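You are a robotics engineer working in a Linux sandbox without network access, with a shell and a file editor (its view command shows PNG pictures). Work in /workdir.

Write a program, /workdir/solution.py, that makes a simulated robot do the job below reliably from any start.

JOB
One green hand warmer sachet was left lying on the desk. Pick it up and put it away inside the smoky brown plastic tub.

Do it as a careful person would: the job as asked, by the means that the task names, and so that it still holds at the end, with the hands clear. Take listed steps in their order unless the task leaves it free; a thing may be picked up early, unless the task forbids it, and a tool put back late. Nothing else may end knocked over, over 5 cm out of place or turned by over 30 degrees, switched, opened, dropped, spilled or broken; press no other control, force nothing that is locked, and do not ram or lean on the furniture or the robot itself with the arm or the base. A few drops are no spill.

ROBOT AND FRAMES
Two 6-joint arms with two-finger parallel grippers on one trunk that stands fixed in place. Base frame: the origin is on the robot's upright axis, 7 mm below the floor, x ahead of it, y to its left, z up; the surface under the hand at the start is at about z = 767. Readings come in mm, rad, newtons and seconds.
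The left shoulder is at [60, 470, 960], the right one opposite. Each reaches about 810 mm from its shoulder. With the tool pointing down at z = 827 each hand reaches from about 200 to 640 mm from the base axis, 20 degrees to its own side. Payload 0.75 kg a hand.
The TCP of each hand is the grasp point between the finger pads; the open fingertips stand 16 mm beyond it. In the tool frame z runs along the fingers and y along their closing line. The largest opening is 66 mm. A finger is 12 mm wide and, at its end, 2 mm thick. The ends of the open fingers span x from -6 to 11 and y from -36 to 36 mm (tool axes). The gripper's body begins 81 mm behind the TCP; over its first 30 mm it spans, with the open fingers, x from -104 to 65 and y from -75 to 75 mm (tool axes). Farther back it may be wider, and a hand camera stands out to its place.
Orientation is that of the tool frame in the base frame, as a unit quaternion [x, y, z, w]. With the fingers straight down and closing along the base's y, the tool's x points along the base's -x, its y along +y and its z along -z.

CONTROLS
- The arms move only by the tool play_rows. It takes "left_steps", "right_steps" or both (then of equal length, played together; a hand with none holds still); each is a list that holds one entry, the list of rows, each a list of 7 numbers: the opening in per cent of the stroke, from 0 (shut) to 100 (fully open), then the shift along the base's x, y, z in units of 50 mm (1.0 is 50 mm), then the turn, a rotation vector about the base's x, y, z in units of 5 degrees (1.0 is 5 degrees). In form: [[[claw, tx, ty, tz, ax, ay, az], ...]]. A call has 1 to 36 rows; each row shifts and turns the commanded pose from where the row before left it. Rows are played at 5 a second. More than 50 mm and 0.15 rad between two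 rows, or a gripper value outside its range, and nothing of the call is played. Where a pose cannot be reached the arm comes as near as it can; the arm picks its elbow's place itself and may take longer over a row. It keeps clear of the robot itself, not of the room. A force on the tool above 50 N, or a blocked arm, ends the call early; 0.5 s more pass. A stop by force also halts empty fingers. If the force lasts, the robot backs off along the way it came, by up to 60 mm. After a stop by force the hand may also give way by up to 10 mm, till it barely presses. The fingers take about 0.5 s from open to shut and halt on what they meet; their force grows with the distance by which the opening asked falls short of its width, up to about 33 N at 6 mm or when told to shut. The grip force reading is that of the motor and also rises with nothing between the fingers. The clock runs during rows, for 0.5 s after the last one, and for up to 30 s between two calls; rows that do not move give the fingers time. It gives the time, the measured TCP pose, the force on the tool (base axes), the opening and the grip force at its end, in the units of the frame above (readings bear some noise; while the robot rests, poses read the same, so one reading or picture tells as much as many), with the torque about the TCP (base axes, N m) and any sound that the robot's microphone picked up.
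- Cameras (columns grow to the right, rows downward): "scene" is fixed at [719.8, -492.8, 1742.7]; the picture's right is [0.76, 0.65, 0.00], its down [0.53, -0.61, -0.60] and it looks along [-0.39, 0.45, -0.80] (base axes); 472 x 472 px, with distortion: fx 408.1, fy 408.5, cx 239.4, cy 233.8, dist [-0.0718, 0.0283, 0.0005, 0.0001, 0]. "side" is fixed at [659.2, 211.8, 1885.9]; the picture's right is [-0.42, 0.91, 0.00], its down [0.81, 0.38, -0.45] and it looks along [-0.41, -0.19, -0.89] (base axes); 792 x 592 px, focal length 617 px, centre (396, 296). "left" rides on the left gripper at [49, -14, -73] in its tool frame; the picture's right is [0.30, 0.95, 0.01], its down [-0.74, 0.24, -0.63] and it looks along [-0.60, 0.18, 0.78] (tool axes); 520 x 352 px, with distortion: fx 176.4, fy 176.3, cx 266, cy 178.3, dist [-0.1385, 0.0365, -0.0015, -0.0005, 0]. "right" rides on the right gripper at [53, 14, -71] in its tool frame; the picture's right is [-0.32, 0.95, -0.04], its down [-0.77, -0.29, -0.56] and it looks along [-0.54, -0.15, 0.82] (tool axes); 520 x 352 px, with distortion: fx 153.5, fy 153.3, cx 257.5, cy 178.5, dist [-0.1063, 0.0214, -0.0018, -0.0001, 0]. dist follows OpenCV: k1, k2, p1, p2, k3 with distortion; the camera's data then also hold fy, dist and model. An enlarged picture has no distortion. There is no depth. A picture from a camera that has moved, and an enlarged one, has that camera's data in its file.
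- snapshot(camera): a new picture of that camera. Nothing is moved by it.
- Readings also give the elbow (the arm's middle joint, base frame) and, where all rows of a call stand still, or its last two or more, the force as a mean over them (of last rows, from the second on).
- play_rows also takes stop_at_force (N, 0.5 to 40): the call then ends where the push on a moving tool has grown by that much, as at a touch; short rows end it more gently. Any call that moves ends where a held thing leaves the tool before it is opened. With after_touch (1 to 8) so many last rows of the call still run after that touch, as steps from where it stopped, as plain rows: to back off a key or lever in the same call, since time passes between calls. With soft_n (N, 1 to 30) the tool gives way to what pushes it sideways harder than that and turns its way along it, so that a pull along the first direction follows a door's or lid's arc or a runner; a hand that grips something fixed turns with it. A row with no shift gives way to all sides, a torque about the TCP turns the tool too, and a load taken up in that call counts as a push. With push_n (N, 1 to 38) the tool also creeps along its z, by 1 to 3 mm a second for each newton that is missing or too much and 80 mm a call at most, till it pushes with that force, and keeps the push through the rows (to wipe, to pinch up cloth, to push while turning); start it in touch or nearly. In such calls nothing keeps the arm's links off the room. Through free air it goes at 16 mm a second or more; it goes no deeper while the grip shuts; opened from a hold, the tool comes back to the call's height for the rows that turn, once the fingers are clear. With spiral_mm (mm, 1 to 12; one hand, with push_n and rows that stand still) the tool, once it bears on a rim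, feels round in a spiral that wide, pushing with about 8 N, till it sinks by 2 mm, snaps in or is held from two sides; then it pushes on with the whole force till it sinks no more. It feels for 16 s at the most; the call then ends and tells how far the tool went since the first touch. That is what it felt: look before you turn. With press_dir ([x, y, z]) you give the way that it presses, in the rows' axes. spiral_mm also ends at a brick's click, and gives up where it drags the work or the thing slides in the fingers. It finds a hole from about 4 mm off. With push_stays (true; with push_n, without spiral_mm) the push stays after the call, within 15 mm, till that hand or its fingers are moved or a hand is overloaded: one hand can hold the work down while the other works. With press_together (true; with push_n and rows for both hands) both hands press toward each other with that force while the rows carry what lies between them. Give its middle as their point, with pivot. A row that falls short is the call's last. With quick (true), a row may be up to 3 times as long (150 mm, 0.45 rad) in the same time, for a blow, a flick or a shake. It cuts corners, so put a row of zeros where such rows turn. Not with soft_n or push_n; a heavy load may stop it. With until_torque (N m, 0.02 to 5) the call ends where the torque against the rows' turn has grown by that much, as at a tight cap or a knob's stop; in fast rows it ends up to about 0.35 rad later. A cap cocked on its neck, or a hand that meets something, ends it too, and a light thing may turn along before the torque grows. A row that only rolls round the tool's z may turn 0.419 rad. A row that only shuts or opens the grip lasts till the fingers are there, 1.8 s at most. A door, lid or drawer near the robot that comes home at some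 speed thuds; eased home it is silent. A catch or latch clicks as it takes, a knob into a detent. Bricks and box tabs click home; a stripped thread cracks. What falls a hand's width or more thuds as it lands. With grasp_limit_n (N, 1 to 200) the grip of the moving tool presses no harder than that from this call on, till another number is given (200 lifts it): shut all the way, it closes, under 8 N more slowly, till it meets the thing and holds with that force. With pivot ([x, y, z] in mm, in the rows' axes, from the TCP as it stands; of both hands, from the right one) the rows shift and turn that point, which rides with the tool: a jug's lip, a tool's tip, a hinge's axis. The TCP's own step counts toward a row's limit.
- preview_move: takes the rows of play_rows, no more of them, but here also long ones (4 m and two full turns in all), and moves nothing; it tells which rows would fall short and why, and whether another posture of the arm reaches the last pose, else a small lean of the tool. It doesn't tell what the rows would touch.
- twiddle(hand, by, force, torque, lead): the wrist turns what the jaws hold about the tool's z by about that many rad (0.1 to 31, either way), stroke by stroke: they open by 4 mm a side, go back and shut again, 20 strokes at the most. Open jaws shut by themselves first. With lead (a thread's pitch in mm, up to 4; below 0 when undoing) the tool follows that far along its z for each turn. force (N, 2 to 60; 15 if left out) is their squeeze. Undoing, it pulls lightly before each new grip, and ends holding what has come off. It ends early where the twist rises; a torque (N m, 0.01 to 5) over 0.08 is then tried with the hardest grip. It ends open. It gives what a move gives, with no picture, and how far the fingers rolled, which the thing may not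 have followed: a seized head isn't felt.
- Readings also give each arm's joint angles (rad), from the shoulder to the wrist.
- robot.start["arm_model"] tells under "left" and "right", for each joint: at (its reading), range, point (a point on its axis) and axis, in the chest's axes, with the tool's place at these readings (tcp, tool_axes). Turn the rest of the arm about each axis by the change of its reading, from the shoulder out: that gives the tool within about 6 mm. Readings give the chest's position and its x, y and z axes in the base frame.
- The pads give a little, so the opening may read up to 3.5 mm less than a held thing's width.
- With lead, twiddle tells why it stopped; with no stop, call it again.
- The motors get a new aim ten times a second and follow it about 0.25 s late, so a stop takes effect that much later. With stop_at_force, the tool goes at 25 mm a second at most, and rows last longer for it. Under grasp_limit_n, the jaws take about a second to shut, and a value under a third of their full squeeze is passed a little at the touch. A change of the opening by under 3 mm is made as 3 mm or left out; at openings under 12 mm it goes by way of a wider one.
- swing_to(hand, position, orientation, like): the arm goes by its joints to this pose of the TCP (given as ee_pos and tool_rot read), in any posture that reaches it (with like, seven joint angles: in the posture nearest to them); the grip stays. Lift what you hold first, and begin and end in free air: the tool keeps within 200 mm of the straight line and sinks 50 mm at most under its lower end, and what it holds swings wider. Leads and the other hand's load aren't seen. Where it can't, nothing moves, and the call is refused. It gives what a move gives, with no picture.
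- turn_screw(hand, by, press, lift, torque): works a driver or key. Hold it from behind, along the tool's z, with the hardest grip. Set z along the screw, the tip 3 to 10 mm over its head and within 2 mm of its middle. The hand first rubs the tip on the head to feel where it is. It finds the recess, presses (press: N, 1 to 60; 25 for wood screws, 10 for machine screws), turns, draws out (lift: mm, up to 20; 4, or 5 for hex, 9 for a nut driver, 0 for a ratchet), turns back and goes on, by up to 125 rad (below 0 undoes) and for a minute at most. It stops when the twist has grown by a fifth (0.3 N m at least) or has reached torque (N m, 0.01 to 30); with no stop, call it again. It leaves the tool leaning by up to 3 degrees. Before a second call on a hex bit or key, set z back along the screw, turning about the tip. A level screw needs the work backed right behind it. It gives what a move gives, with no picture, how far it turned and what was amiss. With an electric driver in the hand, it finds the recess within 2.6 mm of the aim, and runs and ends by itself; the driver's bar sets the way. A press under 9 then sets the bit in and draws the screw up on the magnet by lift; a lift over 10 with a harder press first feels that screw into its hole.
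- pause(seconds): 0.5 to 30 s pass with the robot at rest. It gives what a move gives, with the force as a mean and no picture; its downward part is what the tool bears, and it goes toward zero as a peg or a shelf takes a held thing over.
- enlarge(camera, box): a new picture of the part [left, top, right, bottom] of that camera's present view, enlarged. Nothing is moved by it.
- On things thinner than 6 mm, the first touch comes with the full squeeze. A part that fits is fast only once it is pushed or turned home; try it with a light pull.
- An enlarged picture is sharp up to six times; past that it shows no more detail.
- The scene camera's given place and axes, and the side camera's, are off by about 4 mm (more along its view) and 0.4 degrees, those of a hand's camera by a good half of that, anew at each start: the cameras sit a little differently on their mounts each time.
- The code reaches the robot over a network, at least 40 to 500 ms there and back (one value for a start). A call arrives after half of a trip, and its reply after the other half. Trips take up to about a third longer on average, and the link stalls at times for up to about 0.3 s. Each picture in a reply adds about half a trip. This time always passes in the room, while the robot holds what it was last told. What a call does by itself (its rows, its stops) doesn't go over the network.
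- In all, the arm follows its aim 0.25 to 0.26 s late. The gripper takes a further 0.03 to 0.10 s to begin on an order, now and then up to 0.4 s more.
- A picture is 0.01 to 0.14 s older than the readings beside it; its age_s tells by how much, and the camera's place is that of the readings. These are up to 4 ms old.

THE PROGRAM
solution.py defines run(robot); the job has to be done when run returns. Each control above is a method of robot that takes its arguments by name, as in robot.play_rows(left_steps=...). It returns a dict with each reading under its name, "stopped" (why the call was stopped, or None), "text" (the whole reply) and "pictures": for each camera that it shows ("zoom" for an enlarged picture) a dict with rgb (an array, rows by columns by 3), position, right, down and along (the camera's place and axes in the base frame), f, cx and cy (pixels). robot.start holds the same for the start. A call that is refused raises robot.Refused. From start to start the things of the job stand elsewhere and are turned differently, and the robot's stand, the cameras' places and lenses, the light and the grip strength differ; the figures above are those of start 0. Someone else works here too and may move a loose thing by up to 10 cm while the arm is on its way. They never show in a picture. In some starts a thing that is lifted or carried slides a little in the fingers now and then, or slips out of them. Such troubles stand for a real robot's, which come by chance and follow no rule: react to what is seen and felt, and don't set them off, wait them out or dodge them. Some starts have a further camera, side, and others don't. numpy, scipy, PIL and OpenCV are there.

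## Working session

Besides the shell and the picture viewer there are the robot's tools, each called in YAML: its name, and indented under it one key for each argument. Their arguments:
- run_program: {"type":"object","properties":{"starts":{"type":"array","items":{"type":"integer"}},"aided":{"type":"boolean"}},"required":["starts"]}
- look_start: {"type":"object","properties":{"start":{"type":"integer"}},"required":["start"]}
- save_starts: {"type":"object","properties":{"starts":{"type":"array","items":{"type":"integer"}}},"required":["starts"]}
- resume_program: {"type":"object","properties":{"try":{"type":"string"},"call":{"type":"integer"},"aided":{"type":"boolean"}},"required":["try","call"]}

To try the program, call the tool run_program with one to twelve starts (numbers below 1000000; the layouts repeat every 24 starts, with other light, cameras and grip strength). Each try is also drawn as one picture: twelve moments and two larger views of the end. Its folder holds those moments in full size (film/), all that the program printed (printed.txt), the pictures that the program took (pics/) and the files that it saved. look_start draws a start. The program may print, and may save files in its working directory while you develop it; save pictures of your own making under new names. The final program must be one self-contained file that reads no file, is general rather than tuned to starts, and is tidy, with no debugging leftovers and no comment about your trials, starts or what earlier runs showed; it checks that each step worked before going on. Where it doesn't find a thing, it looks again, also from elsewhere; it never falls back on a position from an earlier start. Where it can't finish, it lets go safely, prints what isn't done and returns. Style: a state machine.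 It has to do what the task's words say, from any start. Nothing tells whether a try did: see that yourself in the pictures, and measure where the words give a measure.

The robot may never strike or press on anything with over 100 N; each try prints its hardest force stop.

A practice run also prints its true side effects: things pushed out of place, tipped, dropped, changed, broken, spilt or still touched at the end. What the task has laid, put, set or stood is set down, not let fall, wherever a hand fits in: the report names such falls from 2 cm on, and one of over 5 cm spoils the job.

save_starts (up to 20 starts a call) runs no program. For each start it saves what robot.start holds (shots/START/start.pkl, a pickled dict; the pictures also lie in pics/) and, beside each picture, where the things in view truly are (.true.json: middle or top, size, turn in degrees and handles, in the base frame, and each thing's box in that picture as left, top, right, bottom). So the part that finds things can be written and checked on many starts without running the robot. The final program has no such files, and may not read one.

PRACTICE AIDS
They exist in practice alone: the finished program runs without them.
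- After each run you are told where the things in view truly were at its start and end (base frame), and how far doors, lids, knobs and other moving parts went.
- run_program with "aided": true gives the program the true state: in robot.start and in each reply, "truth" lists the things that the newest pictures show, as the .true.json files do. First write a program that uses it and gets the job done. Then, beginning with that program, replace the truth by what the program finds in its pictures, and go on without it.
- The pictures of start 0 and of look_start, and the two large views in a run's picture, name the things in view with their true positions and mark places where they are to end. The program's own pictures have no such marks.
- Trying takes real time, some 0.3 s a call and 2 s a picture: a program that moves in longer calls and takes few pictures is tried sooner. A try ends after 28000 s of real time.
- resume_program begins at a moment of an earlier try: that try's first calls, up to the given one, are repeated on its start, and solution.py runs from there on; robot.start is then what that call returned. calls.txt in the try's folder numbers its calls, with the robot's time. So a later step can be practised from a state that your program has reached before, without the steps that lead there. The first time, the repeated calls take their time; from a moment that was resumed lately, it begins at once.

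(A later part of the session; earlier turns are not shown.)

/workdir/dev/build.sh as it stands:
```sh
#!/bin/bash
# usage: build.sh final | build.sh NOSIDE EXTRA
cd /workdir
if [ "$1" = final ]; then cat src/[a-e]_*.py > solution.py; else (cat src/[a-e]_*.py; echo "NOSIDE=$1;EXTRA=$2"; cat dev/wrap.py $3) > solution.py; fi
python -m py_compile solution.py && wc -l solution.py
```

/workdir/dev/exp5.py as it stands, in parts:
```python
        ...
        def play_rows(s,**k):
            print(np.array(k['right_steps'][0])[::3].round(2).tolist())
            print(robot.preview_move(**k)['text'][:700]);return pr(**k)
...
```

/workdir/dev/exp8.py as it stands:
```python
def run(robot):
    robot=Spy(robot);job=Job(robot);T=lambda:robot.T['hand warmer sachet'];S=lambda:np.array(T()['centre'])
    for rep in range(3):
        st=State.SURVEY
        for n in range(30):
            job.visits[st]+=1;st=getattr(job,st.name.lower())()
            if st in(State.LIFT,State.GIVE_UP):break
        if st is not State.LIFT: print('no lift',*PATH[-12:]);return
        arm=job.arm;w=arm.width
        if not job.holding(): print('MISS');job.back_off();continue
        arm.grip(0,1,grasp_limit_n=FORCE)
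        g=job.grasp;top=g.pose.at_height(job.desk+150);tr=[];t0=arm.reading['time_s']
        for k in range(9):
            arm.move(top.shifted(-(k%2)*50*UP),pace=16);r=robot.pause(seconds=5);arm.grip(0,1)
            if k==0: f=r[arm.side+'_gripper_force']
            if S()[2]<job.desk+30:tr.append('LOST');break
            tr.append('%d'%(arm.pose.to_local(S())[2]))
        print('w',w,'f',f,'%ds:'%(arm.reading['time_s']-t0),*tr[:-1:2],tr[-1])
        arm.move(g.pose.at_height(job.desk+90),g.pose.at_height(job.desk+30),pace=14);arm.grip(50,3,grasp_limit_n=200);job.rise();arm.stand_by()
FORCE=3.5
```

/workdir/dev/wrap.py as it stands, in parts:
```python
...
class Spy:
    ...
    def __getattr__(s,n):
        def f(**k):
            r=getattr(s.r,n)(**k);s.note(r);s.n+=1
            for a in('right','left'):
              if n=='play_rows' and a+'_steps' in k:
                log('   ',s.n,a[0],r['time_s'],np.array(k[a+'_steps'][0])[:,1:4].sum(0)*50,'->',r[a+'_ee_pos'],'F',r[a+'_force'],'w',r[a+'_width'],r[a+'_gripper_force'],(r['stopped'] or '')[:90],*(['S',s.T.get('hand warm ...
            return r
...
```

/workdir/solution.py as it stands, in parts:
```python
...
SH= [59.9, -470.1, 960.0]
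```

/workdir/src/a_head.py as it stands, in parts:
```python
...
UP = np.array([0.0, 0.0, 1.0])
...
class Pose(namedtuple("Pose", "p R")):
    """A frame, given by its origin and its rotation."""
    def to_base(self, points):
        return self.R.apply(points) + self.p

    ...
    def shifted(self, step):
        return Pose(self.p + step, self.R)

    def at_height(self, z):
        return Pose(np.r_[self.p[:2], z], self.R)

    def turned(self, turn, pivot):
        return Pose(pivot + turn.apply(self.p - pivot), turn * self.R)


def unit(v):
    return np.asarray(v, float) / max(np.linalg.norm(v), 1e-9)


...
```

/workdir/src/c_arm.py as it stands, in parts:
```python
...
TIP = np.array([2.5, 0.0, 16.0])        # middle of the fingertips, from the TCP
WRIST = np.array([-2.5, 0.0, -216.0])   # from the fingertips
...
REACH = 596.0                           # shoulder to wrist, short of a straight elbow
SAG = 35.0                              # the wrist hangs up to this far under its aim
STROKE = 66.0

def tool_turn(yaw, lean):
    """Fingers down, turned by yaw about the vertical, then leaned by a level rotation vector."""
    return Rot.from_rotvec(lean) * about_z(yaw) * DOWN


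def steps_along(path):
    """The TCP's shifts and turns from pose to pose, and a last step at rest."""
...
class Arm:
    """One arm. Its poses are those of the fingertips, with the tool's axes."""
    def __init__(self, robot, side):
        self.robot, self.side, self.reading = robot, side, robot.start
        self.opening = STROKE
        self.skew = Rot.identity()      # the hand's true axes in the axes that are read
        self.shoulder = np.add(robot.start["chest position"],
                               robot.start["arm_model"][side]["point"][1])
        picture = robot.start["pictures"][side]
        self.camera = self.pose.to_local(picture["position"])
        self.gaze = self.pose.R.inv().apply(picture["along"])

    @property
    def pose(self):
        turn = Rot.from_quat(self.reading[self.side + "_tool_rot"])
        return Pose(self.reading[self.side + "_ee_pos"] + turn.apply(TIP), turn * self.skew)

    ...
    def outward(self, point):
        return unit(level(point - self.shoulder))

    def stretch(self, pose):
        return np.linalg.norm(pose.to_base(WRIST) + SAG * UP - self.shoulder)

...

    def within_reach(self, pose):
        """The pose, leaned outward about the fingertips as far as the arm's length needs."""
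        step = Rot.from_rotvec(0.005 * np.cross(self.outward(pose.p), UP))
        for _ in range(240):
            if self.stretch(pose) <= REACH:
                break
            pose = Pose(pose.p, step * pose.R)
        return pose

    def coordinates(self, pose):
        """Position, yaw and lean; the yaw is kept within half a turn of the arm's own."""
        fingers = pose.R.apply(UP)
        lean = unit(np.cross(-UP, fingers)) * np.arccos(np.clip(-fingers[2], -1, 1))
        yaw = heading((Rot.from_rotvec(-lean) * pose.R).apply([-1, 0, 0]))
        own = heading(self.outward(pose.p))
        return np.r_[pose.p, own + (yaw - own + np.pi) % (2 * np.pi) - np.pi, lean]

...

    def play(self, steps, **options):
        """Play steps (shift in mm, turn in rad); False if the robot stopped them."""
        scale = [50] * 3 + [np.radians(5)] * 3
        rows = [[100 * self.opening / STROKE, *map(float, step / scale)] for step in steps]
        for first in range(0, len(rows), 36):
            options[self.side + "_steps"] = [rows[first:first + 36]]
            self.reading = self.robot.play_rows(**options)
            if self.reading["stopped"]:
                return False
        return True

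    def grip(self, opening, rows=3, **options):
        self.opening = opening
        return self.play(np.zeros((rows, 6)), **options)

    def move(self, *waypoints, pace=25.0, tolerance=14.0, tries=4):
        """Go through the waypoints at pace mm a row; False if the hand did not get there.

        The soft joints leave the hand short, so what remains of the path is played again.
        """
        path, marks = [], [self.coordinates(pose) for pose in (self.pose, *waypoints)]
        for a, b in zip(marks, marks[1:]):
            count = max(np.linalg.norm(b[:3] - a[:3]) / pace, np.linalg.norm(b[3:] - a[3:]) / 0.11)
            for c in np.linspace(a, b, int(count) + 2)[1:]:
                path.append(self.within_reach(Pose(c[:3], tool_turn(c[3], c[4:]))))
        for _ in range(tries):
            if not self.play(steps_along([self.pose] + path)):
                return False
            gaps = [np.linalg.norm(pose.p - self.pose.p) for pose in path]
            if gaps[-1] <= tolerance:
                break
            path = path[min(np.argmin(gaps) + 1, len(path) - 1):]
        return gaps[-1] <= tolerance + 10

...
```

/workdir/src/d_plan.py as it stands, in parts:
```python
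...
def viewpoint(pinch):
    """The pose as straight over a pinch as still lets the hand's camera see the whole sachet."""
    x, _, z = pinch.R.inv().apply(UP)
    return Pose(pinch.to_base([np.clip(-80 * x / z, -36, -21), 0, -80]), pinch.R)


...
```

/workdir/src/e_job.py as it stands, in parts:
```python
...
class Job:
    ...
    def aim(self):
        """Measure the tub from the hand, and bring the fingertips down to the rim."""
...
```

resume_program:
  try: "031_start316"
  call: 27

```text
start 316: the program ran to its end; ended at 62 s after 9 calls; force stops 0; side effects: none; picture: runs/034_start316/film.png
truly, at the start (base frame, mm): hand warmer sachet middle [603.0, -202.0, 760.0], turned 97.0 degrees; smoky brown tub middle [432.0, -48.0, 818.0], turned -36.0 degrees
truly, at the end (base frame, mm): hand warmer sachet middle [634.0, -182.0, 763.0]; smoky brown tub middle [432.0, -48.0, 818.0], turned -36.0 degrees; mug middle [696.0, 23.0, 804.0], turned -94.0 degrees; desk fan vanes middle [972.0, -13.0, 1022.0], turned to 0.0 degrees (shut 0.0, open 180.0); water bottle middle [818.0, 185.0, 863.0], turned -49.0 degrees; lid middle [818.0, 185.0, 967.0], turned -49.0 degrees; desk fan middle [1001.0, 16.0, 956.0], turned -45.0 degrees
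truly, parts that move: desk fan speed dial turns from 0 (shut) to 120 (open) degrees: 0 at the start, 0 to 0 on the way, 0 at the end; desk fan vanes turns from 0 (shut) to 180 (open) degrees: 0 at the start, 0 to 0 on the way, 0 at the end; kitchen scale tare button slides from 0 (shut) to 2 (open) mm: -0 at the start, -0 to -0 on the way, -0 at the end
start 53.2 [ 628.7 -175.5  902.2] 604 [1.23, 0.019, 1.637] [-4.3, -3.6, 4.1] []
in 54.7 [ 628.7 -175.5  902.1] 604 [1.23, 0.019, 1.637] [-5.1, -3.0, 2.8] ["right joints allow a turn about the tool's z of: [4.189, -1.92]"]
in 56.1 [ 628.7 -175.5  902.1] 604 [1.23, 0.019, 1.637] [-5.1, -2.2, 3.3] ["right joints allow a turn about the tool's z of: [4.189, -1.745]"]
in 58.0 [ 628.7 -175.8  902.2] 604 [1.23, 0.019, 1.637] [-11.7, -4.5, -2.9] ["right joints allow a turn about the tool's z of: [4.014, -2.094]", 'stops so far: 1', 'stopped in row 4 (right hand): the arm was blocked; the commanded pose is now the measured one']
in 58.8 [ 628.7 -175.8  902.2] 604 [1.23, 0.019, 1.637] [-13.6, -5.7, -3.7] ['right hand out of reach, approached as far as the arm can: row 1 (row 1: joint 2, 3 at its end (1 is at the shoulder); short by 10.0 mm and 0.0 rad)', "right joints allow a turn about the tool's z of: [4.014, -2.094]", 'stops so far: 1']
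up 62.1 [ 628.6 -175.9  891. ] 604 [1.23, 0.056, 1.62] [1.5, 1.0, -6.7] ['right hand out of reach, approached as far as the arm can: row 1 (row 1: joint 2, 3 at its end (1 is at the shoulder); short by 30.0 mm and 0.087 rad)', "right joints allow a turn about the tool's z of: [4.014, -2.094]", 'stops so far: 1']
```

```bash
cd /workdir && python - <<'EOF'
def sub(f,a,b):
    s=open(f).read();assert s.count(a)==1,(f,a,s.count(a));open(f,'w').write(s.replace(a,b))
A='src/c_arm.py'
sub(A,'''    def move(self, *waypoints''','''    def unlock_elbow(self):
        """Rows cannot bend an elbow that is quite straight; a swing by the joints can."""
        joints = list(self.reading[self.side + "_joint angles"])
        if joints[3] < 0.1:
            joints[3] = 0.5
            pose = self.within_reach(self.pose.shifted(15 * UP))
            self.reading = self.robot.swing_to(
                hand=self.side, position=pose.to_base(-TIP).tolist(),
                orientation=(pose.R * self.skew.inv()).as_quat().tolist(), like=joints)

    def move(self, *waypoints''')
sub(A,'''            if not self.play(steps_along([self.pose] + path)):
                return False
''','''            played = self.play(steps_along([self.pose] + path))
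            self.unlock_elbow()
            if not played:
                return False
''')
EOF
cat > dev/exp14.py <<'EOF'
def run(robot):
    arm=Arm.__new__(Arm);arm.robot=robot;arm.side='right';arm.skew=Rot.identity();arm.opening=60;arm.shoulder=np.array(SH)
    def S(t): print(t,arm.reading['time_s'],arm.pose.p,'%.0f'%(np.linalg.norm(arm.pose.to_base(WRIST)-arm.shoulder)),arm.reading['right_joint angles'][1::2],arm.reading['right_force'],[l[:150] for l in arm.reading['text'].split('\n') if not l.startswith(('left_','right_','right j','chest','time_s','truth')) and l.strip()][:3])
    arm.reading=robot.pause(seconds=.5);S('start')
    arm.unlock_elbow();S('swing')
    arm.move(arm.pose.shifted(-60*UP));S('down')
    arm.move(arm.pose.shifted(120*UP));S('up')
EOF
cat /tmp/sh >> dev/exp14.py; dev/build.sh 1 0 dev/exp14.py
```

```text
1003 solution.py
```

resume_program:
  try: "031_start316"
  call: 27

```text
start 316: the program ran to its end; ended at 67 s after 12 calls; force stops 0; side effects: none; picture: runs/035_start316/film.png
truly, at the start (base frame, mm): hand warmer sachet middle [603.0, -202.0, 760.0], turned 97.0 degrees; smoky brown tub middle [432.0, -48.0, 818.0], turned -36.0 degrees
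truly, at the end (base frame, mm): hand warmer sachet middle [634.0, -182.0, 763.0]; smoky brown tub middle [432.0, -48.0, 818.0], turned -36.0 degrees; mug middle [696.0, 23.0, 804.0], turned -94.0 degrees; desk fan speed dial middle [952.0, -33.0, 804.0], turned to 0.0 degrees (shut 0.0, open 120.0); desk fan vanes middle [972.0, -13.0, 1022.0], turned to 0.0 degrees (shut 0.0, open 180.0); lid middle [818.0, 185.0, 967.0], turned -49.0 degrees; desk fan middle [1001.0, 16.0, 956.0], turned -45.0 degrees; water bottle middle [818.0, 185.0, 863.0], turned -49.0 degrees
truly, parts that move: desk fan speed dial turns from 0 (shut) to 120 (open) degrees: 0 at the start, 0 to 0 on the way, 0 at the end; desk fan vanes turns from 0 (shut) to 180 (open) degrees: 0 at the start, 0 to 0 on the way, 0 at the end; kitchen scale tare button slides from 0 (shut) to 2 (open) mm: -0 at the start, -0 to -0 on the way, -0 at the end
start 53.2 [ 628.7 -175.5  902.2] 604 [1.23, 0.019, 1.637] [-4.3, -3.6, 4.1] []
swing 54.1 [ 633.4 -172.5  898.4] 603 [1.244, 0.019, 1.607] [-5.4, -1.8, 4.0] []
down 63.4 [ 648.4 -170.4  902.1] 604 [1.244, 0.019, 1.538] [-3.2, -0.6, 4.3] []
up 67.3 [ 669.3 -162.5  935.2] 604 [1.244, 0.035, 1.419] [21.4, 8.3, 8.7] ['stops so far: 1']
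```

```bash
cd /workdir && python - <<'EOF'
def sub(f,a,b):
    s=open(f).read();assert s.count(a)==1,(f,a,s.count(a));open(f,'w').write(s.replace(a,b))
A='src/c_arm.py'
s=open(A).read()
i=s.index('    def unlock_elbow');j=s.index('    def move(')
s=s[:i]+'''    def unlock_elbow(self):
        """Rows cannot bend an elbow that has gone past straight; a swing by the joints can."""
        joints = self.reading[self.side + "_joint angles"]
        if joints[3] < STRAIGHT_ELBOW:
            pose = self.within_reach(self.pose.shifted(15 * UP), REACH - 25)
            self.aim = pose.R * self.skew.inv()
            self.reading = self.robot.swing_to(
                hand=self.side, position=pose.to_base(-TIP).tolist(),
                orientation=self.aim.as_quat().tolist(),
                like=np.add(joints, [0, -0.5, 0, 1, 0, -0.7, 0]).tolist())

'''+s[j:]
i=s.index('    def play(');j=s.index('    def grip(')
s=s[:i]+'''    def play(self, steps, **options):
        """Play steps (shift in mm, turn in rad); False if the robot stopped them.

        Rows turn the aim, not the hand that trails it, so their axes are set off by that lag.
        """
        for part in np.split(np.array(steps), range(36, len(steps), 36)):
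            lag = self.aim * self.read_turn.inv()
            turns = lag.apply(part[:, 3:])
            claw = np.full(len(part), 100 * self.opening / STROKE)
            rows = np.c_[claw, part[:, :3] / 50, np.degrees(turns) / 5]
            self.reading = self.robot.play_rows(**{self.side + "_steps": [rows.tolist()]}, **options)
            if self.reading["stopped"]:
                self.aim = self.read_turn
                return False
            for turn in turns:
                self.aim = Rot.from_rotvec(turn) * self.aim
            if "out of reach" in self.reading["text"]:
                self.aim = self.read_turn
        return True

'''+s[j:]
open(A,'w').write(s)
sub(A,'''STROKE = 66.0''','''STRAIGHT_ELBOW = 0.2                    # its joint's reading
STROKE = 66.0''')
sub(A,'''        self.skew = Rot.identity()      # the hand's true axes in the axes that are read
''','''        self.skew = Rot.identity()      # the hand's true axes in the axes that are read
        self.aim = self.read_turn       # the commanded orientation
''')
sub(A,'''    def pose(self):
        turn = Rot.from_quat(self.reading[self.side + "_tool_rot"])
''','''    def read_turn(self):
        return Rot.from_quat(self.reading[self.side + "_tool_rot"])

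    @property
    def pose(self):
        turn = self.read_turn
''')
sub('dev/wrap.py',"'F',r[a+'_force'],'w'","'F',r[a+'_force']+[r[a+'_joint angles'][3]],'w'")
EOF
cat > dev/exp14.py <<'EOF'
def run(robot):
    arm=Arm(robot,'right')
    def S(t): print(t,arm.pose.p,'%.0f'%arm.stretch(arm.pose),arm.reading['right_joint angles'][3],'lag',np.degrees((arm.aim*arm.read_turn.inv()).as_rotvec()),[l[:110] for l in arm.reading['text'].split('\n') if not l.startswith(('left_','right_','right j','chest','time_s','truth','stops so')) and l.strip()][:3])
    u=Arm.unlock_elbow
    def un(self):
        if self.reading['right_joint angles'][3]<.2: S('LOCKED');u(self);S('swung')
    Arm.unlock_elbow=un
    P=lambda z,yaw:Pose(np.array([625,-178,z]),tool_turn(np.radians(yaw),[0,0,0]))
    for comp in(1,0):
        arm.move(P(970,-83),P(830,-83));arm.move(P(880,-83),pace=16);S('before')
        for a in(77,-83):
            if not comp: arm.aim=arm.read_turn
            arm.move(P(970,a),P(850,a));S('rolled%d'%comp);arm.move(P(900,a),pace=16)
    arm.move(P(1000,0));S('end')
EOF
dev/build.sh 1 0 dev/exp14.py
```

```text
1025 solution.py
```

run_program:
  starts: [316]
  aided: true

```text
start 316: the program ran to its end; ended at 62 s after 24 calls; force stops 0; side effects: none; picture: runs/036_start316/film.png
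truly, at the start (base frame, mm): hand warmer sachet middle [603.0, -202.0, 760.0], turned 97.0 degrees; smoky brown tub middle [432.0, -48.0, 818.0], turned -36.0 degrees
truly, at the end (base frame, mm): hand warmer sachet middle [603.0, -202.0, 760.0], turned 97.0 degrees; smoky brown tub middle [432.0, -48.0, 818.0], turned -36.0 degrees; mug middle [696.0, 23.0, 804.0], turned -94.0 degrees; desk fan vanes middle [972.0, -13.0, 1022.0], turned to 0.0 degrees (shut 0.0, open 180.0); desk fan speed dial middle [952.0, -33.0, 804.0], turned to 0.0 degrees (shut 0.0, open 120.0); lid middle [818.0, 185.0, 967.0], turned -49.0 degrees; side unit top drawer middle [574.0, -16.0, 615.0], slid to 0.0 (shut 0.0, open 360.0); desk fan middle [1001.0, 16.0, 956.0], turned -45.0 degrees; water bottle middle [818.0, 185.0, 863.0], turned -49.0 degrees
truly, parts that move: side unit top drawer slides from 0 (shut) to 360 (open) mm: 0 at the start, 0 to 0 on the way, 0 at the end; desk fan speed dial turns from 0 (shut) to 120 (open) degrees: 0 at the start, 0 to 0 on the way, 0 at the end; desk fan vanes turns from 0 (shut) to 180 (open) degrees: 0 at the start, 0 to 0 on the way, 0 at the end
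before [ 626.1 -177.3  879.3] 597 0.681 lag [ 2.2 -2.6  0.2] []
rolled1 [ 624.8 -178.5  850.8] 594 0.686 lag [-0.6 -1.3 -0. ] []
rolled1 [ 624.3 -174.9  851. ] 596 0.661 lag [ 1.2 -0.4  0.4] []
before [ 625.7 -177.5  874.7] 599 0.653 lag [ 2.7 -3.2  0.5] []
rolled0 [ 623.7 -182.9  852.6] 593 0.705 lag [-0.6 -0.5 -0.4] []
rolled0 [ 622.9 -181.1  849.5] 594 0.698 lag [ 0.2 -0.4  0.2] []
end [ 627.7 -174.1  993.5] 601 0.693 lag [ 0.8 -3.9 -0.2] []
```

```bash
cd /workdir && cat > dev/exp14.py <<'EOF'
def run(robot):
    arm=Arm.__new__(Arm);arm.side='right';arm.skew=Rot.identity();arm.opening=60;arm.shoulder=np.array(SH)
    arm.reading=robot.pause(seconds=.5);arm.aim=arm.read_turn
    class P:
        def __getattr__(s,n):
            def f(**k):
                r=getattr(robot,n)(**k);arm.reading=r
                print(n,len(k.get('right_steps',[[]])[0]),r['time_s'],arm.pose.p,np.degrees(arm.coordinates(arm.pose)[3:]),'%.0f'%arm.stretch(arm.pose),r['right_joint angles'][1::2],[l[:250] for l in r['text'].split('\n') if not l.startswith(('left_','right_','right j','chest','time_s','truth','stops so')) and l.strip()][:3]);return r
            return f
    arm.robot=P()
    near=viewpoint(Pose(np.array([624,-172.3,759.5]),tool_turn(np.radians(76.9),np.radians([24.3,-5.7,0]))))
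    print(arm.pose.p,np.degrees(arm.coordinates(arm.pose)[3:]),arm.stretch(arm.pose))
    print(arm.move(near.at_height(755.5+210),near,tolerance=20))
    arm.move(arm.pose.shifted(100*UP))
EOF
cat /tmp/sh >> dev/exp14.py; dev/build.sh 1 0 dev/exp14.py
```

```text
1026 solution.py
```

resume_program:
  try: "031_start316"
  call: 25

```text
start 316: the program crashed; ended at 51 s after 2 calls; force stops 0; side effects: none; picture: runs/037_start316/film.png
truly, at the start (base frame, mm): hand warmer sachet middle [603.0, -202.0, 760.0], turned 97.0 degrees; smoky brown tub middle [432.0, -48.0, 818.0], turned -36.0 degrees
truly, at the end (base frame, mm): hand warmer sachet middle [634.0, -182.0, 763.0]; smoky brown tub middle [432.0, -48.0, 818.0], turned -36.0 degrees; mug middle [696.0, 23.0, 804.0], turned -94.0 degrees; desk fan vanes middle [972.0, -13.0, 1022.0], turned to 0.0 degrees (shut 0.0, open 180.0); lid middle [818.0, 185.0, 967.0], turned -49.0 degrees; desk fan speed dial middle [952.0, -33.0, 804.0], turned to 0.0 degrees (shut 0.0, open 120.0); side unit top drawer middle [574.0, -16.0, 615.0], slid to 0.0 (shut 0.0, open 360.0); water bottle middle [818.0, 185.0, 863.0], turned -49.0 degrees; desk fan middle [1001.0, 16.0, 956.0], turned -45.0 degrees
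truly, parts that move: side unit top drawer slides from 0 (shut) to 360 (open) mm: 0 at the start, 0 to 0 on the way, 0 at the end; desk fan speed dial turns from 0 (shut) to 120 (open) degrees: 0 at the start, 0 to 0 on the way, 0 at the end; side unit middle drawer slides from 0 (shut) to 360 (open) mm: 0 at the start, 0 to 0 on the way, 0 at the end; desk fan vanes turns from 0 (shut) to 180 (open) degrees: 0 at the start, 0 to 0 on the way, 0 at the end
[ 619.1 -174.8  868.4] [-82.3  15.8  -8.1   0. ] 597.5936718288841
play_rows 32 51.0 [ 623.9 -176.   955.7] [72.3 26.7 -6.9  0. ] 617 [1.1, 0.115, 1.634] ['right hand out of reach, approached as far as the arm can: row 26 (row 26: the arm is stretched; short by 6.0 mm and 0.105 rad)']
Traceback (most recent call last):
  File "solution.py", line 1024, in run
    print(arm.move(near.at_height(755.5+210),near,tolerance=20))
          ~~~~~~~~^^^^^^^^^^^^^^^^^^^^^^^^^^^^^^^^^^^^^^^^^^^^^
  File "solution.py", line 494, in move
    self.unlock_elbow()
    ~~~~~~~~~~~~~~~~~^^
  File "solution.py", line 475, in unlock_elbow
    pose = self.within_reach(self.pose.shifted(15 * UP), REACH - 25)
TypeError: Arm.within_reach() takes 2 positional arguments but 3 were given
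```

```bash
cd /workdir && python - <<'EOF'
def sub(f,a,b):
    s=open(f).read();assert s.count(a)==1,(f,a,s.count(a));open(f,'w').write(s.replace(a,b))
A='src/c_arm.py'
sub(A,'def within_reach(self, pose):','def within_reach(self, pose, reach=REACH):')
sub(A,'if self.stretch(pose) <= REACH:','if self.stretch(pose) <= reach:')
EOF
dev/build.sh 1 0 dev/exp14.py
```

```text
1026 solution.py
```

resume_program:
  try: "031_start316"
  call: 25

```text
start 316: the program ran to its end; ended at 67 s after 13 calls; force stops 0; side effects: none; picture: runs/038_start316/film.png
truly, at the start (base frame, mm): hand warmer sachet middle [603.0, -202.0, 760.0], turned 97.0 degrees; smoky brown tub middle [432.0, -48.0, 818.0], turned -36.0 degrees
truly, at the end (base frame, mm): hand warmer sachet middle [634.0, -182.0, 763.0]; smoky brown tub middle [432.0, -48.0, 818.0], turned -36.0 degrees; mug middle [696.0, 23.0, 804.0], turned -94.0 degrees; desk fan vanes middle [972.0, -13.0, 1022.0], turned to 0.0 degrees (shut 0.0, open 180.0); lid middle [818.0, 185.0, 967.0], turned -49.0 degrees; desk fan speed dial middle [952.0, -33.0, 804.0], turned to 0.0 degrees (shut 0.0, open 120.0); desk fan middle [1001.0, 16.0, 956.0], turned -45.0 degrees; water bottle middle [818.0, 185.0, 863.0], turned -49.0 degrees
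truly, parts that move: desk fan vanes turns from 0 (shut) to 180 (open) degrees: 0 at the start, 0 to 0 on the way, 0 at the end; desk fan speed dial turns from 0 (shut) to 120 (open) degrees: 0 at the start, 0 to 0 on the way, 0 at the end
[ 619.4 -175.1  868.4] [-82.3  15.8  -8.1   0. ] 597.7418847860075
play_rows 32 50.8 [ 623.9 -173.5  959.6] [72.4 27.  -7.3  0. ] 617 [1.059, 0.185, 1.597] ['right hand out of reach, approached as far as the arm can: row 26 (row 26: the arm is stretched; short by 6.0 mm and 0.105 rad)']
swing_to 0 52.5 [ 636.4 -165.3  981.6] [ 76.7  31.9 -12.    0. ] 616 [1.126, 0.01, 1.59] []
play_rows 7 55.0 [ 636.  -169.3  956.4] [ 76.4  29.3 -10.2   0. ] 615 [1.155, 0.019, 1.602] ['stopped in row 7 (right hand): the arm was blocked; the commanded pose is now the measured one']
swing_to 0 56.9 [ 648.  -156.9  964.8] [ 78.7  33.6 -13.3   0. ] 615 [1.15, 0.035, 1.513] []
False
play_rows 6 58.8 [ 658.5 -162.3 1027.7] [ 85.7  39.8 -19.4   0. ] 617 [1.075, 0.033, 1.457] []
swing_to 0 59.7 [ 670.  -158.7 1041.9] [ 91.5  44.7 -22.1   0. ] 618 [1.079, 0.033, 1.386] []
play_rows 3 61.0 [ 665.7 -154.6 1035.8] [ 85.9  42.6 -21.6   0. ] 618 [1.077, 0.033, 1.4] []
swing_to 0 62.0 [ 679.9 -151.1 1045.9] [ 93.5  49.4 -24.    0. ] 617 [1.098, 0.033, 1.311] []
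play_rows 3 63.4 [ 668.9 -152.  1027.7] [ 85.6  42.6 -21.8   0. ] 617 [1.093, 0.033, 1.382] []
swing_to 0 64.4 [ 682.9 -147.2 1037.1] [ 93.3  49.5 -24.3   0. ] 617 [1.114, 0.033, 1.292] []
play_rows 3 65.6 [ 671.  -151.8 1026.1] [ 85.6  43.2 -21.9   0. ] 617 [1.098, 0.033, 1.372] []
swing_to 0 66.7 [ 681.8 -147.4 1039.5] [ 91.8  49.  -24.4   0. ] 617 [1.108, 0.033, 1.297] []
```

```bash
cd /workdir && python - <<'EOF'
def sub(f,a,b):
    s=open(f).read();assert s.count(a)==1,(f,a,s.count(a));open(f,'w').write(s.replace(a,b))
A='src/c_arm.py'
sub(A,'def within_reach(self, pose, reach=REACH):','def within_reach(self, pose):')
sub(A,'if self.stretch(pose) <= reach:','if self.stretch(pose) <= REACH:')
s=open(A).read()
i=s.index('    def unlock_elbow');j=s.index('    def move(')
s=s[:i]+'''    def bend_elbow(self):
        """Free an elbow that has gone past straight: raise the arm, then bend the elbow alone."""
        for joint, angle in ((SHOULDER, -0.35), (ELBOW, 0.45)):
            joints, elbow = self.joints, np.array(self.reading[self.side + "_elbow"])
            joints[joint] += angle
            turn = Rot.from_rotvec(angle * np.cross(UP, self.outward(elbow)))
            pose = self.pose.turned(turn, elbow if joint == ELBOW else self.shoulder)
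            self.aim = pose.R * self.skew.inv()
            self.reading = self.robot.swing_to(
                hand=self.side, position=pose.to_base(-TIP).tolist(),
                orientation=self.aim.as_quat().tolist(), like=joints.tolist())

'''+s[j:]
open(A,'w').write(s)
sub(A,'''            self.unlock_elbow()
            if not played:
''','''            if self.joints[ELBOW] < STRAIGHT:
                self.bend_elbow()
                return False
            if not played:
''')
sub(A,'''STRAIGHT_ELBOW = 0.2                    # its joint's reading
''','''SHOULDER, ELBOW = 1, 3                  # among the joint angles
STRAIGHT = 0.2                          # the elbow's angle with the arm straight
''')
sub(A,'''    @property
    def width(self):''','''    @property
    def joints(self):
        return np.array(self.reading[self.side + "_joint angles"])

    @property
    def width(self):''')
EOF
sed -i 's/^    arm.move(arm.pose.shifted(100\*UP))/    print(arm.move(near.at_height(755.5+210),near,tolerance=20))/' dev/exp14.py
dev/build.sh 1 0 dev/exp14.py
```

```text
1034 solution.py
```

resume_program:
  try: "031_start316"
  call: 25

```text
start 316: the program ran to its end; ended at 56 s after 5 calls; force stops 0; side effects: none; picture: runs/039_start316/film.png
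truly, at the start (base frame, mm): hand warmer sachet middle [603.0, -202.0, 760.0], turned 97.0 degrees; smoky brown tub middle [432.0, -48.0, 818.0], turned -36.0 degrees
truly, at the end (base frame, mm): hand warmer sachet middle [634.0, -182.0, 763.0]; smoky brown tub middle [432.0, -48.0, 818.0], turned -36.0 degrees; mug middle [696.0, 23.0, 804.0], turned -94.0 degrees; desk fan speed dial middle [952.0, -33.0, 804.0], turned to 0.0 degrees (shut 0.0, open 120.0); water bottle middle [818.0, 185.0, 863.0], turned -49.0 degrees; desk fan vanes middle [972.0, -13.0, 1022.0], turned to 0.0 degrees (shut 0.0, open 180.0); desk fan middle [1001.0, 16.0, 956.0], turned -45.0 degrees; lid middle [818.0, 185.0, 967.0], turned -49.0 degrees
truly, parts that move: desk fan speed dial turns from 0 (shut) to 120 (open) degrees: 0 at the start, 0 to 0 on the way, 0 at the end; desk fan vanes turns from 0 (shut) to 180 (open) degrees: 0 at the start, 0 to 0 on the way, 0 at the end
[ 619.4 -175.1  868.4] [-82.3  15.8  -8.1   0. ] 597.7418847860075
play_rows 32 50.8 [ 624.1 -172.4  962.7] [72.6 27.1 -7.6  0. ] 618 [1.049, 0.194, 1.59] ['right hand out of reach, approached as far as the arm can: row 26 (row 26: the arm is stretched; short by 6.0 mm and 0.105 rad)']
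swing_to 0 52.0 [ 597.4 -185.6 1143.5] [ 75.9  33.1 -21.7   0. ] 626 [0.787, 0.134, 1.63] []
swing_to 0 53.3 [ 571.  -193.9  990.5] [71.  23.5  0.6 -0. ] 609 [0.789, 0.581, 1.627] []
False
play_rows 10 55.9 [ 619.2 -179.   838.5] [76.  23.9 -4.7  0. ] 591 [0.983, 0.723, 1.223] []
True
```

resume_program:
  try: "031_start316"
  call: 29

```text
start 316: the program ran to its end; ended at 65 s after 7 calls; force stops 1, the hardest at 50 N; side effects: the hand isn't clear of warmer; picture: runs/040_start316/film.png
truly, at the start (base frame, mm): hand warmer sachet middle [603.0, -202.0, 760.0], turned 97.0 degrees; smoky brown tub middle [432.0, -48.0, 818.0], turned -36.0 degrees
truly, at the end (base frame, mm): hand warmer sachet middle [634.0, -182.0, 763.0]; smoky brown tub middle [432.0, -48.0, 818.0], turned -36.0 degrees; mug middle [696.0, 23.0, 804.0], turned -94.0 degrees
truly, parts that move: desk fan speed dial turns from 0 (shut) to 120 (open) degrees: 0 at the start, 0 to 0 on the way, 0 at the end; desk fan vanes turns from 0 (shut) to 180 (open) degrees: 0 at the start, 0 to 0 on the way, 0 at the end; kitchen scale tare button slides from 0 (shut) to 2 (open) mm: -0 at the start, -0 to -0 on the way, -0 at the end
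[ 628.7 -175.8  902.2] [78.7 24.7 -5.3  0. ] 612.4925466107973
play_rows 9 57.0 [ 628.7 -175.8  902.2] [78.7 24.7 -5.3  0. ] 612 [1.23, 0.019, 1.637] ['right hand out of reach, approached as far as the arm can: row 1 (row 1: joint 2, 3 at its end (1 is at the shoulder); short by 20.0 mm and 0.105 rad)']
swing_to 0 58.4 [ 617.6 -178.8 1090.8] [ 82.2  31.  -20.    0. ] 622 [0.925, 0.037, 1.634] []
swing_to 0 59.8 [ 585.4 -191.5  932. ] [77.1 20.6  3.9 -0. ] 615 [1.162, 0.035, 1.859] []
False
play_rows 10 62.4 [ 625.4 -174.5  893.8] [77.9 23.3 -4.4  0. ] 613 [1.234, 0.033, 1.641] []
swing_to 0 63.7 [ 628.6 -175.4  896.5] [77.9 24.1 -5.2  0. ] 612 [1.232, 0.033, 1.63] ['stopped (right hand): the force on the tool passed its limit at 50 N (the readings are from after the stop); the commanded pose is now the measured one']
swing_to 0 65.1 [ 568.4 -194.9  787.6] [75.1 17.5 13.7 -0. ] 602 [1.182, 0.492, 1.587] []
False
```

```bash
cd /workdir && for r in 020 021 022 025; do d=$(ls -d runs/${r}_* | head -1); echo "## $r $(grep -h -e '^FORCE' -e '^GAP' $d/solution.py)"; cat runs/${r}_*/printed.txt | grep -v empty | dev/sq 420; done; tail -8 dev/exp8.py
```

```text
## 020 FORCE=14
43.6 1.8 12.2 [2 2 -40] | 48.8 1.4 12.9 [12 6 -49] | 54 0 25.9 [14 33 -225] | 59.2 0 26.1 [14 33 -225] | 64.4 0 25.9 [14 33 -225] | 69.7 0 26 [14 33 -225] | 74.9 0 26.2 [14 33 -225] | 80.2 0 25.9 [14 33 -225] | 85.4 0 25.8 [14 33 -225] | 90.6 0 25.2 [14 33 -225] | 95.8 0 25.6 [14 33 -225] | 101 0 25.5 [14 33 -225] | 
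## 021 FORCE=3
43.6 2.1 5.4 [9 1 -37] | 48.8 2.1 3.3 [10 1 -36] | 54 2.1 3.2 [12 1 -36] | 59.2 2.1 2.7 [12 2 -36] | 64.4 2.1 3.2 [14 1 -35] | 69.6 2.1 3 [12 1 -35] | 74.9 2.1 2.9 [14 1 -35] | 80.2 1.8 2.5 [12 4 -37] | 85.4 2.1 4.5 [8 -1 -41] | 90.6 0 26.1 [-11 30 -220] | 95.8 0 25.5 [-11 30 -220] | 101 0 25.6 [-11 30 -220] | 
## 022 FORCE=3.5
w 3 f 2.4 81s: 21 23 23 23 23
w 11.6 f 4.8 82s: 22 22 26 27 28
w 1.5 f 33.5 20s: 37 LOST
w 1.4 f 17.4 80s: 7 7 8 6 8
w 1 f 4.5 92s: 10 7 7 6 6
no lift LOOK sur ! LOOK sur ! LOOK sur cho R app ali
w 2.3 f 1.4 89s: 14 15 15 14 14
w 2.3 f 15.9 89s: 13 19 14 18 22
w 10.1 f 2.7 80s: -3 -3 -4 -2 -2
w 1.4 f 15.5 85s: 7 10 10 7 9
MISS
w 3 f 4 77s: 9 10 11 9 10
w 1.6 f 12.5 89s: 8 6 12 11 7
w 11.5 f 5.3 89s: 28 28 29 35 29
no lift sur ! LOOK sur ! LOOK sur ! LOOK sur ! LOOK
w 1.9 f 3.5 83s: 3 3 3 2 2
w 1.9 f 15.4 82s: 8 6 6 6 7
w 7.8 f 13.3 83s: 5 6 7 8 8
w 2.5 f 2.6 82s: 3 2 2 3 3
w 5.3 f 2.1 84s: 5 4 4 4 4
w 1.9 f 13.7 83s: 6 7 6 7 7
w 1.8 f 14.1 93s: 14 12 10 22 21
no lift sur ! LOOK sur ! LOOK sur ! LOOK sur ! LOOK
## 025 GAP=0.8
12.5/0 1.9/7 : 6 5 5 1.7/7
11.2/2 2.1/6 : 2 7 7 1.9/6
11.6/1 2.7/9 : 5 6 5 1.7/7
12.6/2 1.8/8 : 4 4 6 1.8/7
13.3/3! 1.4/6 : 18 25 LOST 0/0!
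10.5/1! 1.8/5 : 18 14 15 1/4
10.1/3! 4.7/7 : 13 13 13 2/4
10.5/1! 2/6 : 11 11 11 2.3/4
12.9/3! 12.9/4 : 1 1 18 1.6/15
10.4/1 1.4/14 : 5 4 4 1.7/15
12/1! 3.8/6 : 10 10 13 1.9/6
10/2 5.5/7 5.2/6 : 6 5 4 2/6
10.6/1! 1.6/18 : 4 7 6 1.4/18
10.8/0 8.3/4 1.6/7 : 6 7 7 1.8/8
12.4/1! 9.2/4 8.5/4 8.1/5 : 1 2 3 3/4
11.1/1! 1.6/14 : 1 0 1 1.6/14
11.1/2 1.9/12 : 8 8 7 1.6/7
11.9/5! 11.6/4 : 14 15 15 1.6/7
13/2 8.1/5 7.8/4 : 21 16 29 1.6/5
13.3/6! 13.6/7 : 22 21 23 1.6/4
no pinch app ali tou sur !
11/2! 1.5/34 : 13 15 14 1.8/7
10.6/2 6.6/4 6.6/5 : 9 11 11 1.8/18
11/2! 1.3/11 : 7 8 6 1.5/9
        for k in range(9):
            arm.move(top.shifted(-(k%2)*50*UP),pace=16);r=robot.pause(seconds=5);arm.grip(0,1)
            if k==0: f=r[arm.side+'_gripper_force']
            if S()[2]<job.desk+30:tr.append('LOST');break
            tr.append('%d'%(arm.pose.to_local(S())[2]))
        print('w',w,'f',f,'%ds:'%(arm.reading['time_s']-t0),*tr[:-1:2],tr[-1])
        arm.move(g.pose.at_height(job.desk+90),g.pose.at_height(job.desk+30),pace=14);arm.grip(50,3,grasp_limit_n=200);job.rise();arm.stand_by()
FORCE=3.5
```

```bash
cd /workdir && cat runs/025_*/printed.txt | grep empty | tr '\n' '|'; python - <<'EOF'
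A='src/c_arm.py'
s=open(A).read()
i=s.index('    def bend_elbow');j=s.index('    def move(')
s=s[:i]+'''    def bend_elbow(self):
        """Free an elbow that has gone past straight: raise the arm, straighten it, then bend it."""
        hand, axis = self.pose, np.cross(UP, self.outward(self.pose.to_base(WRIST)))
        self.play(steps_along([hand.turned(Rot.from_rotvec(angle * axis), self.shoulder)
                               for angle in np.linspace(0, -0.3, 12)]))
        if self.pose.p[2] < hand.p[2] + 120:
            return
        hand, along = self.pose, unit(self.pose.to_base(WRIST) - self.shoulder)
        self.play([np.r_[3 * along, 0, 0, 0]] * 12)
        elbow = np.array(self.reading[self.side + "_elbow"])
        self.play(steps_along([hand.turned(Rot.from_rotvec(angle * axis), elbow)
                               for angle in np.linspace(0, 0.35, 12)]))

'''+s[j:]
open(A,'w').write(s)
EOF
dev/build.sh 1 0 dev/exp14.py
```

```text
empty 0.2 0.0 0.4 0.1|empty 0.0 0.0 0.0 25.5|empty 0.0 26.1 0.4 0.1|empty 0.0 20.3 0.0 20.3|empty 0.7 0.1 0.0 0.0|empty 0.3 0.1 0.0 26.0|empty 0.0 17.9 0.0 0.1|empty 0.4 0.2 0.0 25.7|1035 solution.py
```

resume_program:
  try: "031_start316"
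  call: 29

```text
start 316: the program ran to its end; ended at 69 s after 7 calls; force stops 1, the hardest at 50 N; side effects: none; picture: runs/041_start316/film.png
truly, at the start (base frame, mm): hand warmer sachet middle [603.0, -202.0, 760.0], turned 97.0 degrees; smoky brown tub middle [432.0, -48.0, 818.0], turned -36.0 degrees
truly, at the end (base frame, mm): hand warmer sachet middle [634.0, -182.0, 763.0]; smoky brown tub middle [432.0, -48.0, 818.0], turned -36.0 degrees; mug middle [696.0, 23.0, 804.0], turned -94.0 degrees; desk fan vanes middle [972.0, -13.0, 1022.0], turned to 0.0 degrees (shut 0.0, open 180.0); lid middle [818.0, 185.0, 967.0], turned -49.0 degrees; water bottle middle [818.0, 185.0, 863.0], turned -49.0 degrees; desk fan middle [1001.0, 16.0, 956.0], turned -45.0 degrees
truly, parts that move: desk fan speed dial turns from 0 (shut) to 120 (open) degrees: 0 at the start, 0 to 0 on the way, 0 at the end; desk fan vanes turns from 0 (shut) to 180 (open) degrees: 0 at the start, 0 to 0 on the way, 0 at the end; kitchen scale tare button slides from 0 (shut) to 2 (open) mm: -0 at the start, -0 to -0 on the way, -0 at the end
[ 628.7 -175.8  902.2] [78.7 24.7 -5.3  0. ] 612.4925466107973
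play_rows 9 57.0 [ 628.7 -175.8  902.2] [78.7 24.7 -5.3  0. ] 612 [1.23, 0.019, 1.637] ['right hand out of reach, approached as far as the arm can: row 1 (row 1: joint 2, 3 at its end (1 is at the shoulder); short by 20.0 mm and 0.105 rad)']
play_rows 12 59.6 [ 626.5 -174.5 1051.7] [ 81.1  29.6 -17.1   0. ] 622 [0.915, 0.187, 1.557] ['right hand out of reach, approached as far as the arm can: row 10 (row 10: the arm is stretched; short by 10.0 mm and 0.017 rad)']
play_rows 12 60.8 [ 626.4 -174.7 1050.9] [ 81.   29.6 -16.9   0. ] 622 [0.915, 0.19, 1.557] ['right hand out of reach, approached as far as the arm can: row 3 (row 3: the arm is stretched; short by 3.0 mm and 0.0 rad)']
play_rows 12 63.9 [ 592.2 -189.6  957.7] [78.3 22.1  0.3 -0. ] 617 [1.121, 0.033, 1.831] []
False
play_rows 9 66.3 [ 626.3 -173.7  902.8] [77.7 23.1 -5.4  0. ] 613 [1.22, 0.033, 1.641] []
play_rows 12 69.1 [ 624.6 -174.6  893.5] [78.2 23.7 -4.1  0. ] 612 [1.236, 0.033, 1.644] ['stopped in row 12 (right hand): the force on the tool passed its limit at 50 N (the readings are from after the stop); the commanded pose is now the measured one']
False
```

```bash
cd /workdir && python - <<'EOF'
s=open('dev/exp14.py').read()
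i=s.index('    near=');j=s.index('SH=')
open('dev/exp15.py','w').write(s[:i].replace('[:250]','[-75:]').replace("np.degrees(arm.coordinates(arm.pose)[3:]),","")+'''    hand, axis = arm.pose, np.cross(UP, arm.outward(arm.pose.to_base(WRIST)))
    arm.play(steps_along([hand.turned(Rot.from_rotvec(angle * axis), arm.shoulder) for angle in np.linspace(0, -0.2, 8)]))
    for k in range(6):
        along=unit(arm.pose.to_base(WRIST)-arm.shoulder)
        arm.play([np.r_[(20,45,33)[k%3]*along-(15 if k<3 else 0)*UP,(.08 if k%2 else 0)*axis]]*3)
        arm.play([np.r_[-8*along,0,0,0]]*3+[np.zeros(6)])
        if arm.joints[3]>.3: break
'''+s[j:])
EOF
dev/build.sh 1 0 dev/exp15.py
```

```text
1038 solution.py
```

resume_program:
  try: "031_start316"
  call: 29

```text
start 316: the program ran to its end; ended at 72 s after 14 calls; force stops 0; side effects: none; picture: runs/042_start316/film.png
truly, at the start (base frame, mm): hand warmer sachet middle [603.0, -202.0, 760.0], turned 97.0 degrees; smoky brown tub middle [432.0, -48.0, 818.0], turned -36.0 degrees
truly, at the end (base frame, mm): hand warmer sachet middle [634.0, -182.0, 763.0]; smoky brown tub middle [432.0, -48.0, 818.0], turned -36.0 degrees; mug middle [696.0, 23.0, 804.0], turned -94.0 degrees; desk fan vanes middle [972.0, -13.0, 1022.0], turned to 0.0 degrees (shut 0.0, open 180.0); lid middle [818.0, 185.0, 967.0], turned -49.0 degrees; desk fan speed dial middle [952.0, -33.0, 804.0], turned to 0.0 degrees (shut 0.0, open 120.0)
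truly, parts that move: desk fan speed dial turns from 0 (shut) to 120 (open) degrees: 0 at the start, 0 to 0 on the way, 0 at the end; desk fan vanes turns from 0 (shut) to 180 (open) degrees: 0 at the start, 0 to 0 on the way, 0 at the end; kitchen scale tare button slides from 0 (shut) to 2 (open) mm: -0 at the start, -0 to -0 on the way, -0 at the end
play_rows 8 58.4 [ 630.9 -174.  1011.1] 620 [0.99, 0.162, 1.569] []
play_rows 3 59.3 [ 630.  -173.2 1027.7] 621 [0.942, 0.209, 1.543] [' arm can: row 1 (row 1: the arm is stretched; short by 19.0 mm and 0.0 rad)']
play_rows 4 60.8 [ 618.9 -180.3 1031.3] 619 [1.023, 0.017, 1.684] []
play_rows 3 61.8 [ 628.6 -176.4 1003.1] 620 [1.011, 0.143, 1.597] ['rm can: row 1 (row 1: the arm is stretched; short by 23.0 mm and 0.052 rad)']
play_rows 4 63.3 [ 612.4 -179.7 1024.7] 619 [1.021, 0.033, 1.709] []
play_rows 3 64.2 [ 632.  -174.7  996.2] 620 [1.03, 0.129, 1.587] ['e arm can: row 1 (row 1: the arm is stretched; short by 4.0 mm and 0.0 rad)']
play_rows 4 65.6 [ 618.2 -177.2 1013. ] 619 [1.044, 0.033, 1.684] []
play_rows 3 66.4 [ 620.4 -179.  1004.3] 619 [1.044, 0.063, 1.67] ['arm can: row 1 (row 1: the arm is stretched; short by 6.0 mm and 0.017 rad)']
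play_rows 4 67.2 [ 620.3 -178.7 1003. ] 619 [1.044, 0.066, 1.67] [' 1: joint 3 at its end (1 is at the shoulder); short by 8.0 mm and 0.0 rad)']
play_rows 3 68.2 [ 622.7 -178.5  987.6] 619 [1.035, 0.136, 1.634] [' arm can: row 1 (row 1: the arm is stretched; short by 44.0 mm and 0.0 rad)']
play_rows 4 69.7 [ 607.6 -181.8 1008.3] 619 [1.045, 0.033, 1.74] []
play_rows 3 70.5 [ 614.8 -181.5  987.5] 619 [1.045, 0.105, 1.688] ['rm can: row 1 (row 1: the arm is stretched; short by 17.0 mm and 0.035 rad)']
play_rows 4 71.5 [ 613.1 -180.6  992.7] 619 [1.045, 0.089, 1.698] [' 1: joint 3 at its end (1 is at the shoulder); short by 7.0 mm and 0.0 rad)']
```

```bash
cd /workdir && python - <<'EOF'
A='src/c_arm.py'
s=open(A).read()
i=s.index('    def bend_elbow');j=s.index('    def move(')
s=s[:i]+'''    def bend_elbow(self):
        """Free an elbow that has gone past straight: raise the arm, straighten it, then bend it."""
        hand, axis = self.pose, np.cross(UP, self.outward(self.pose.to_base(WRIST)))
        self.play(steps_along([hand.turned(Rot.from_rotvec(angle * axis), self.shoulder)
                               for angle in np.linspace(0, -0.35, 12)]))
        if self.pose.p[2] < hand.p[2] + 140:
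            return
        self.play([np.r_[20 * unit(self.pose.to_base(WRIST) - self.shoulder), 0, 0, 0]] * 2)
        bent = self.pose.turned(Rot.from_rotvec(0.45 * axis), self.reading[self.side + "_elbow"])
        self.aim = bent.R * self.skew.inv()
        self.reading = self.robot.swing_to(
            hand=self.side, position=bent.to_base(-TIP).tolist(),
            orientation=self.aim.as_quat().tolist(), like=(self.joints + np.eye(7)[ELBOW]).tolist())

'''+s[j:]
open(A,'w').write(s)
EOF
dev/build.sh 1 0 dev/exp14.py
```

```text
1036 solution.py
```

resume_program:
  try: "031_start316"
  call: 29

```text
start 316: the program ran to its end; ended at 64 s after 6 calls; force stops 0; side effects: none; picture: runs/043_start316/film.png
truly, at the start (base frame, mm): hand warmer sachet middle [603.0, -202.0, 760.0], turned 97.0 degrees; smoky brown tub middle [432.0, -48.0, 818.0], turned -36.0 degrees
truly, at the end (base frame, mm): hand warmer sachet middle [634.0, -182.0, 763.0]; smoky brown tub middle [432.0, -48.0, 818.0], turned -36.0 degrees; mug middle [696.0, 23.0, 804.0], turned -94.0 degrees; desk fan speed dial middle [952.0, -33.0, 804.0], turned to 0.0 degrees (shut 0.0, open 120.0); water bottle middle [818.0, 185.0, 863.0], turned -49.0 degrees; desk fan vanes middle [972.0, -13.0, 1022.0], turned to 0.0 degrees (shut 0.0, open 180.0); desk fan middle [1001.0, 16.0, 956.0], turned -45.0 degrees; lid middle [818.0, 185.0, 967.0], turned -49.0 degrees
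truly, parts that move: desk fan speed dial turns from 0 (shut) to 120 (open) degrees: 0 at the start, 0 to 0 on the way, 0 at the end; desk fan vanes turns from 0 (shut) to 180 (open) degrees: 0 at the start, 0 to 0 on the way, 0 at the end; kitchen scale tare button slides from 0 (shut) to 2 (open) mm: -0 at the start, -0 to -0 on the way, -0 at the end
[ 628.7 -175.8  902.2] [78.7 24.7 -5.3  0. ] 612.4925466107973
play_rows 9 57.0 [ 628.7 -175.8  902.2] [78.7 24.7 -5.3  0. ] 612 [1.23, 0.019, 1.637] ['right hand out of reach, approached as far as the arm can: row 1 (row 1: joint 2, 3 at its end (1 is at the shoulder); short by 20.0 mm and 0.105 rad)']
play_rows 12 59.6 [ 624.7 -175.8 1067.4] [ 81.8  30.4 -18.3   0. ] 623 [0.904, 0.159, 1.569] ['right hand out of reach, approached as far as the arm can: row 10 (row 10: the arm is stretched; short by 22.0 mm and 0.035 rad)']
play_rows 2 60.5 [ 624.7 -175.7 1067.2] [ 81.8  30.4 -18.3   0. ] 623 [0.904, 0.161, 1.567] ['right hand out of reach, approached as far as the arm can: row 1 (row 1: the arm is stretched; short by 20.0 mm and 0.0 rad)']
swing_to 0 61.7 [ 578.8 -191.8  912.9] [77.2 21.   4.  -0. ] 602 [0.899, 0.623, 1.553] []
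False
play_rows 10 64.3 [ 622.  -177.6  838.8] [76.4 23.5 -4.3  0. ] 596 [1.019, 0.651, 1.267] []
True
```

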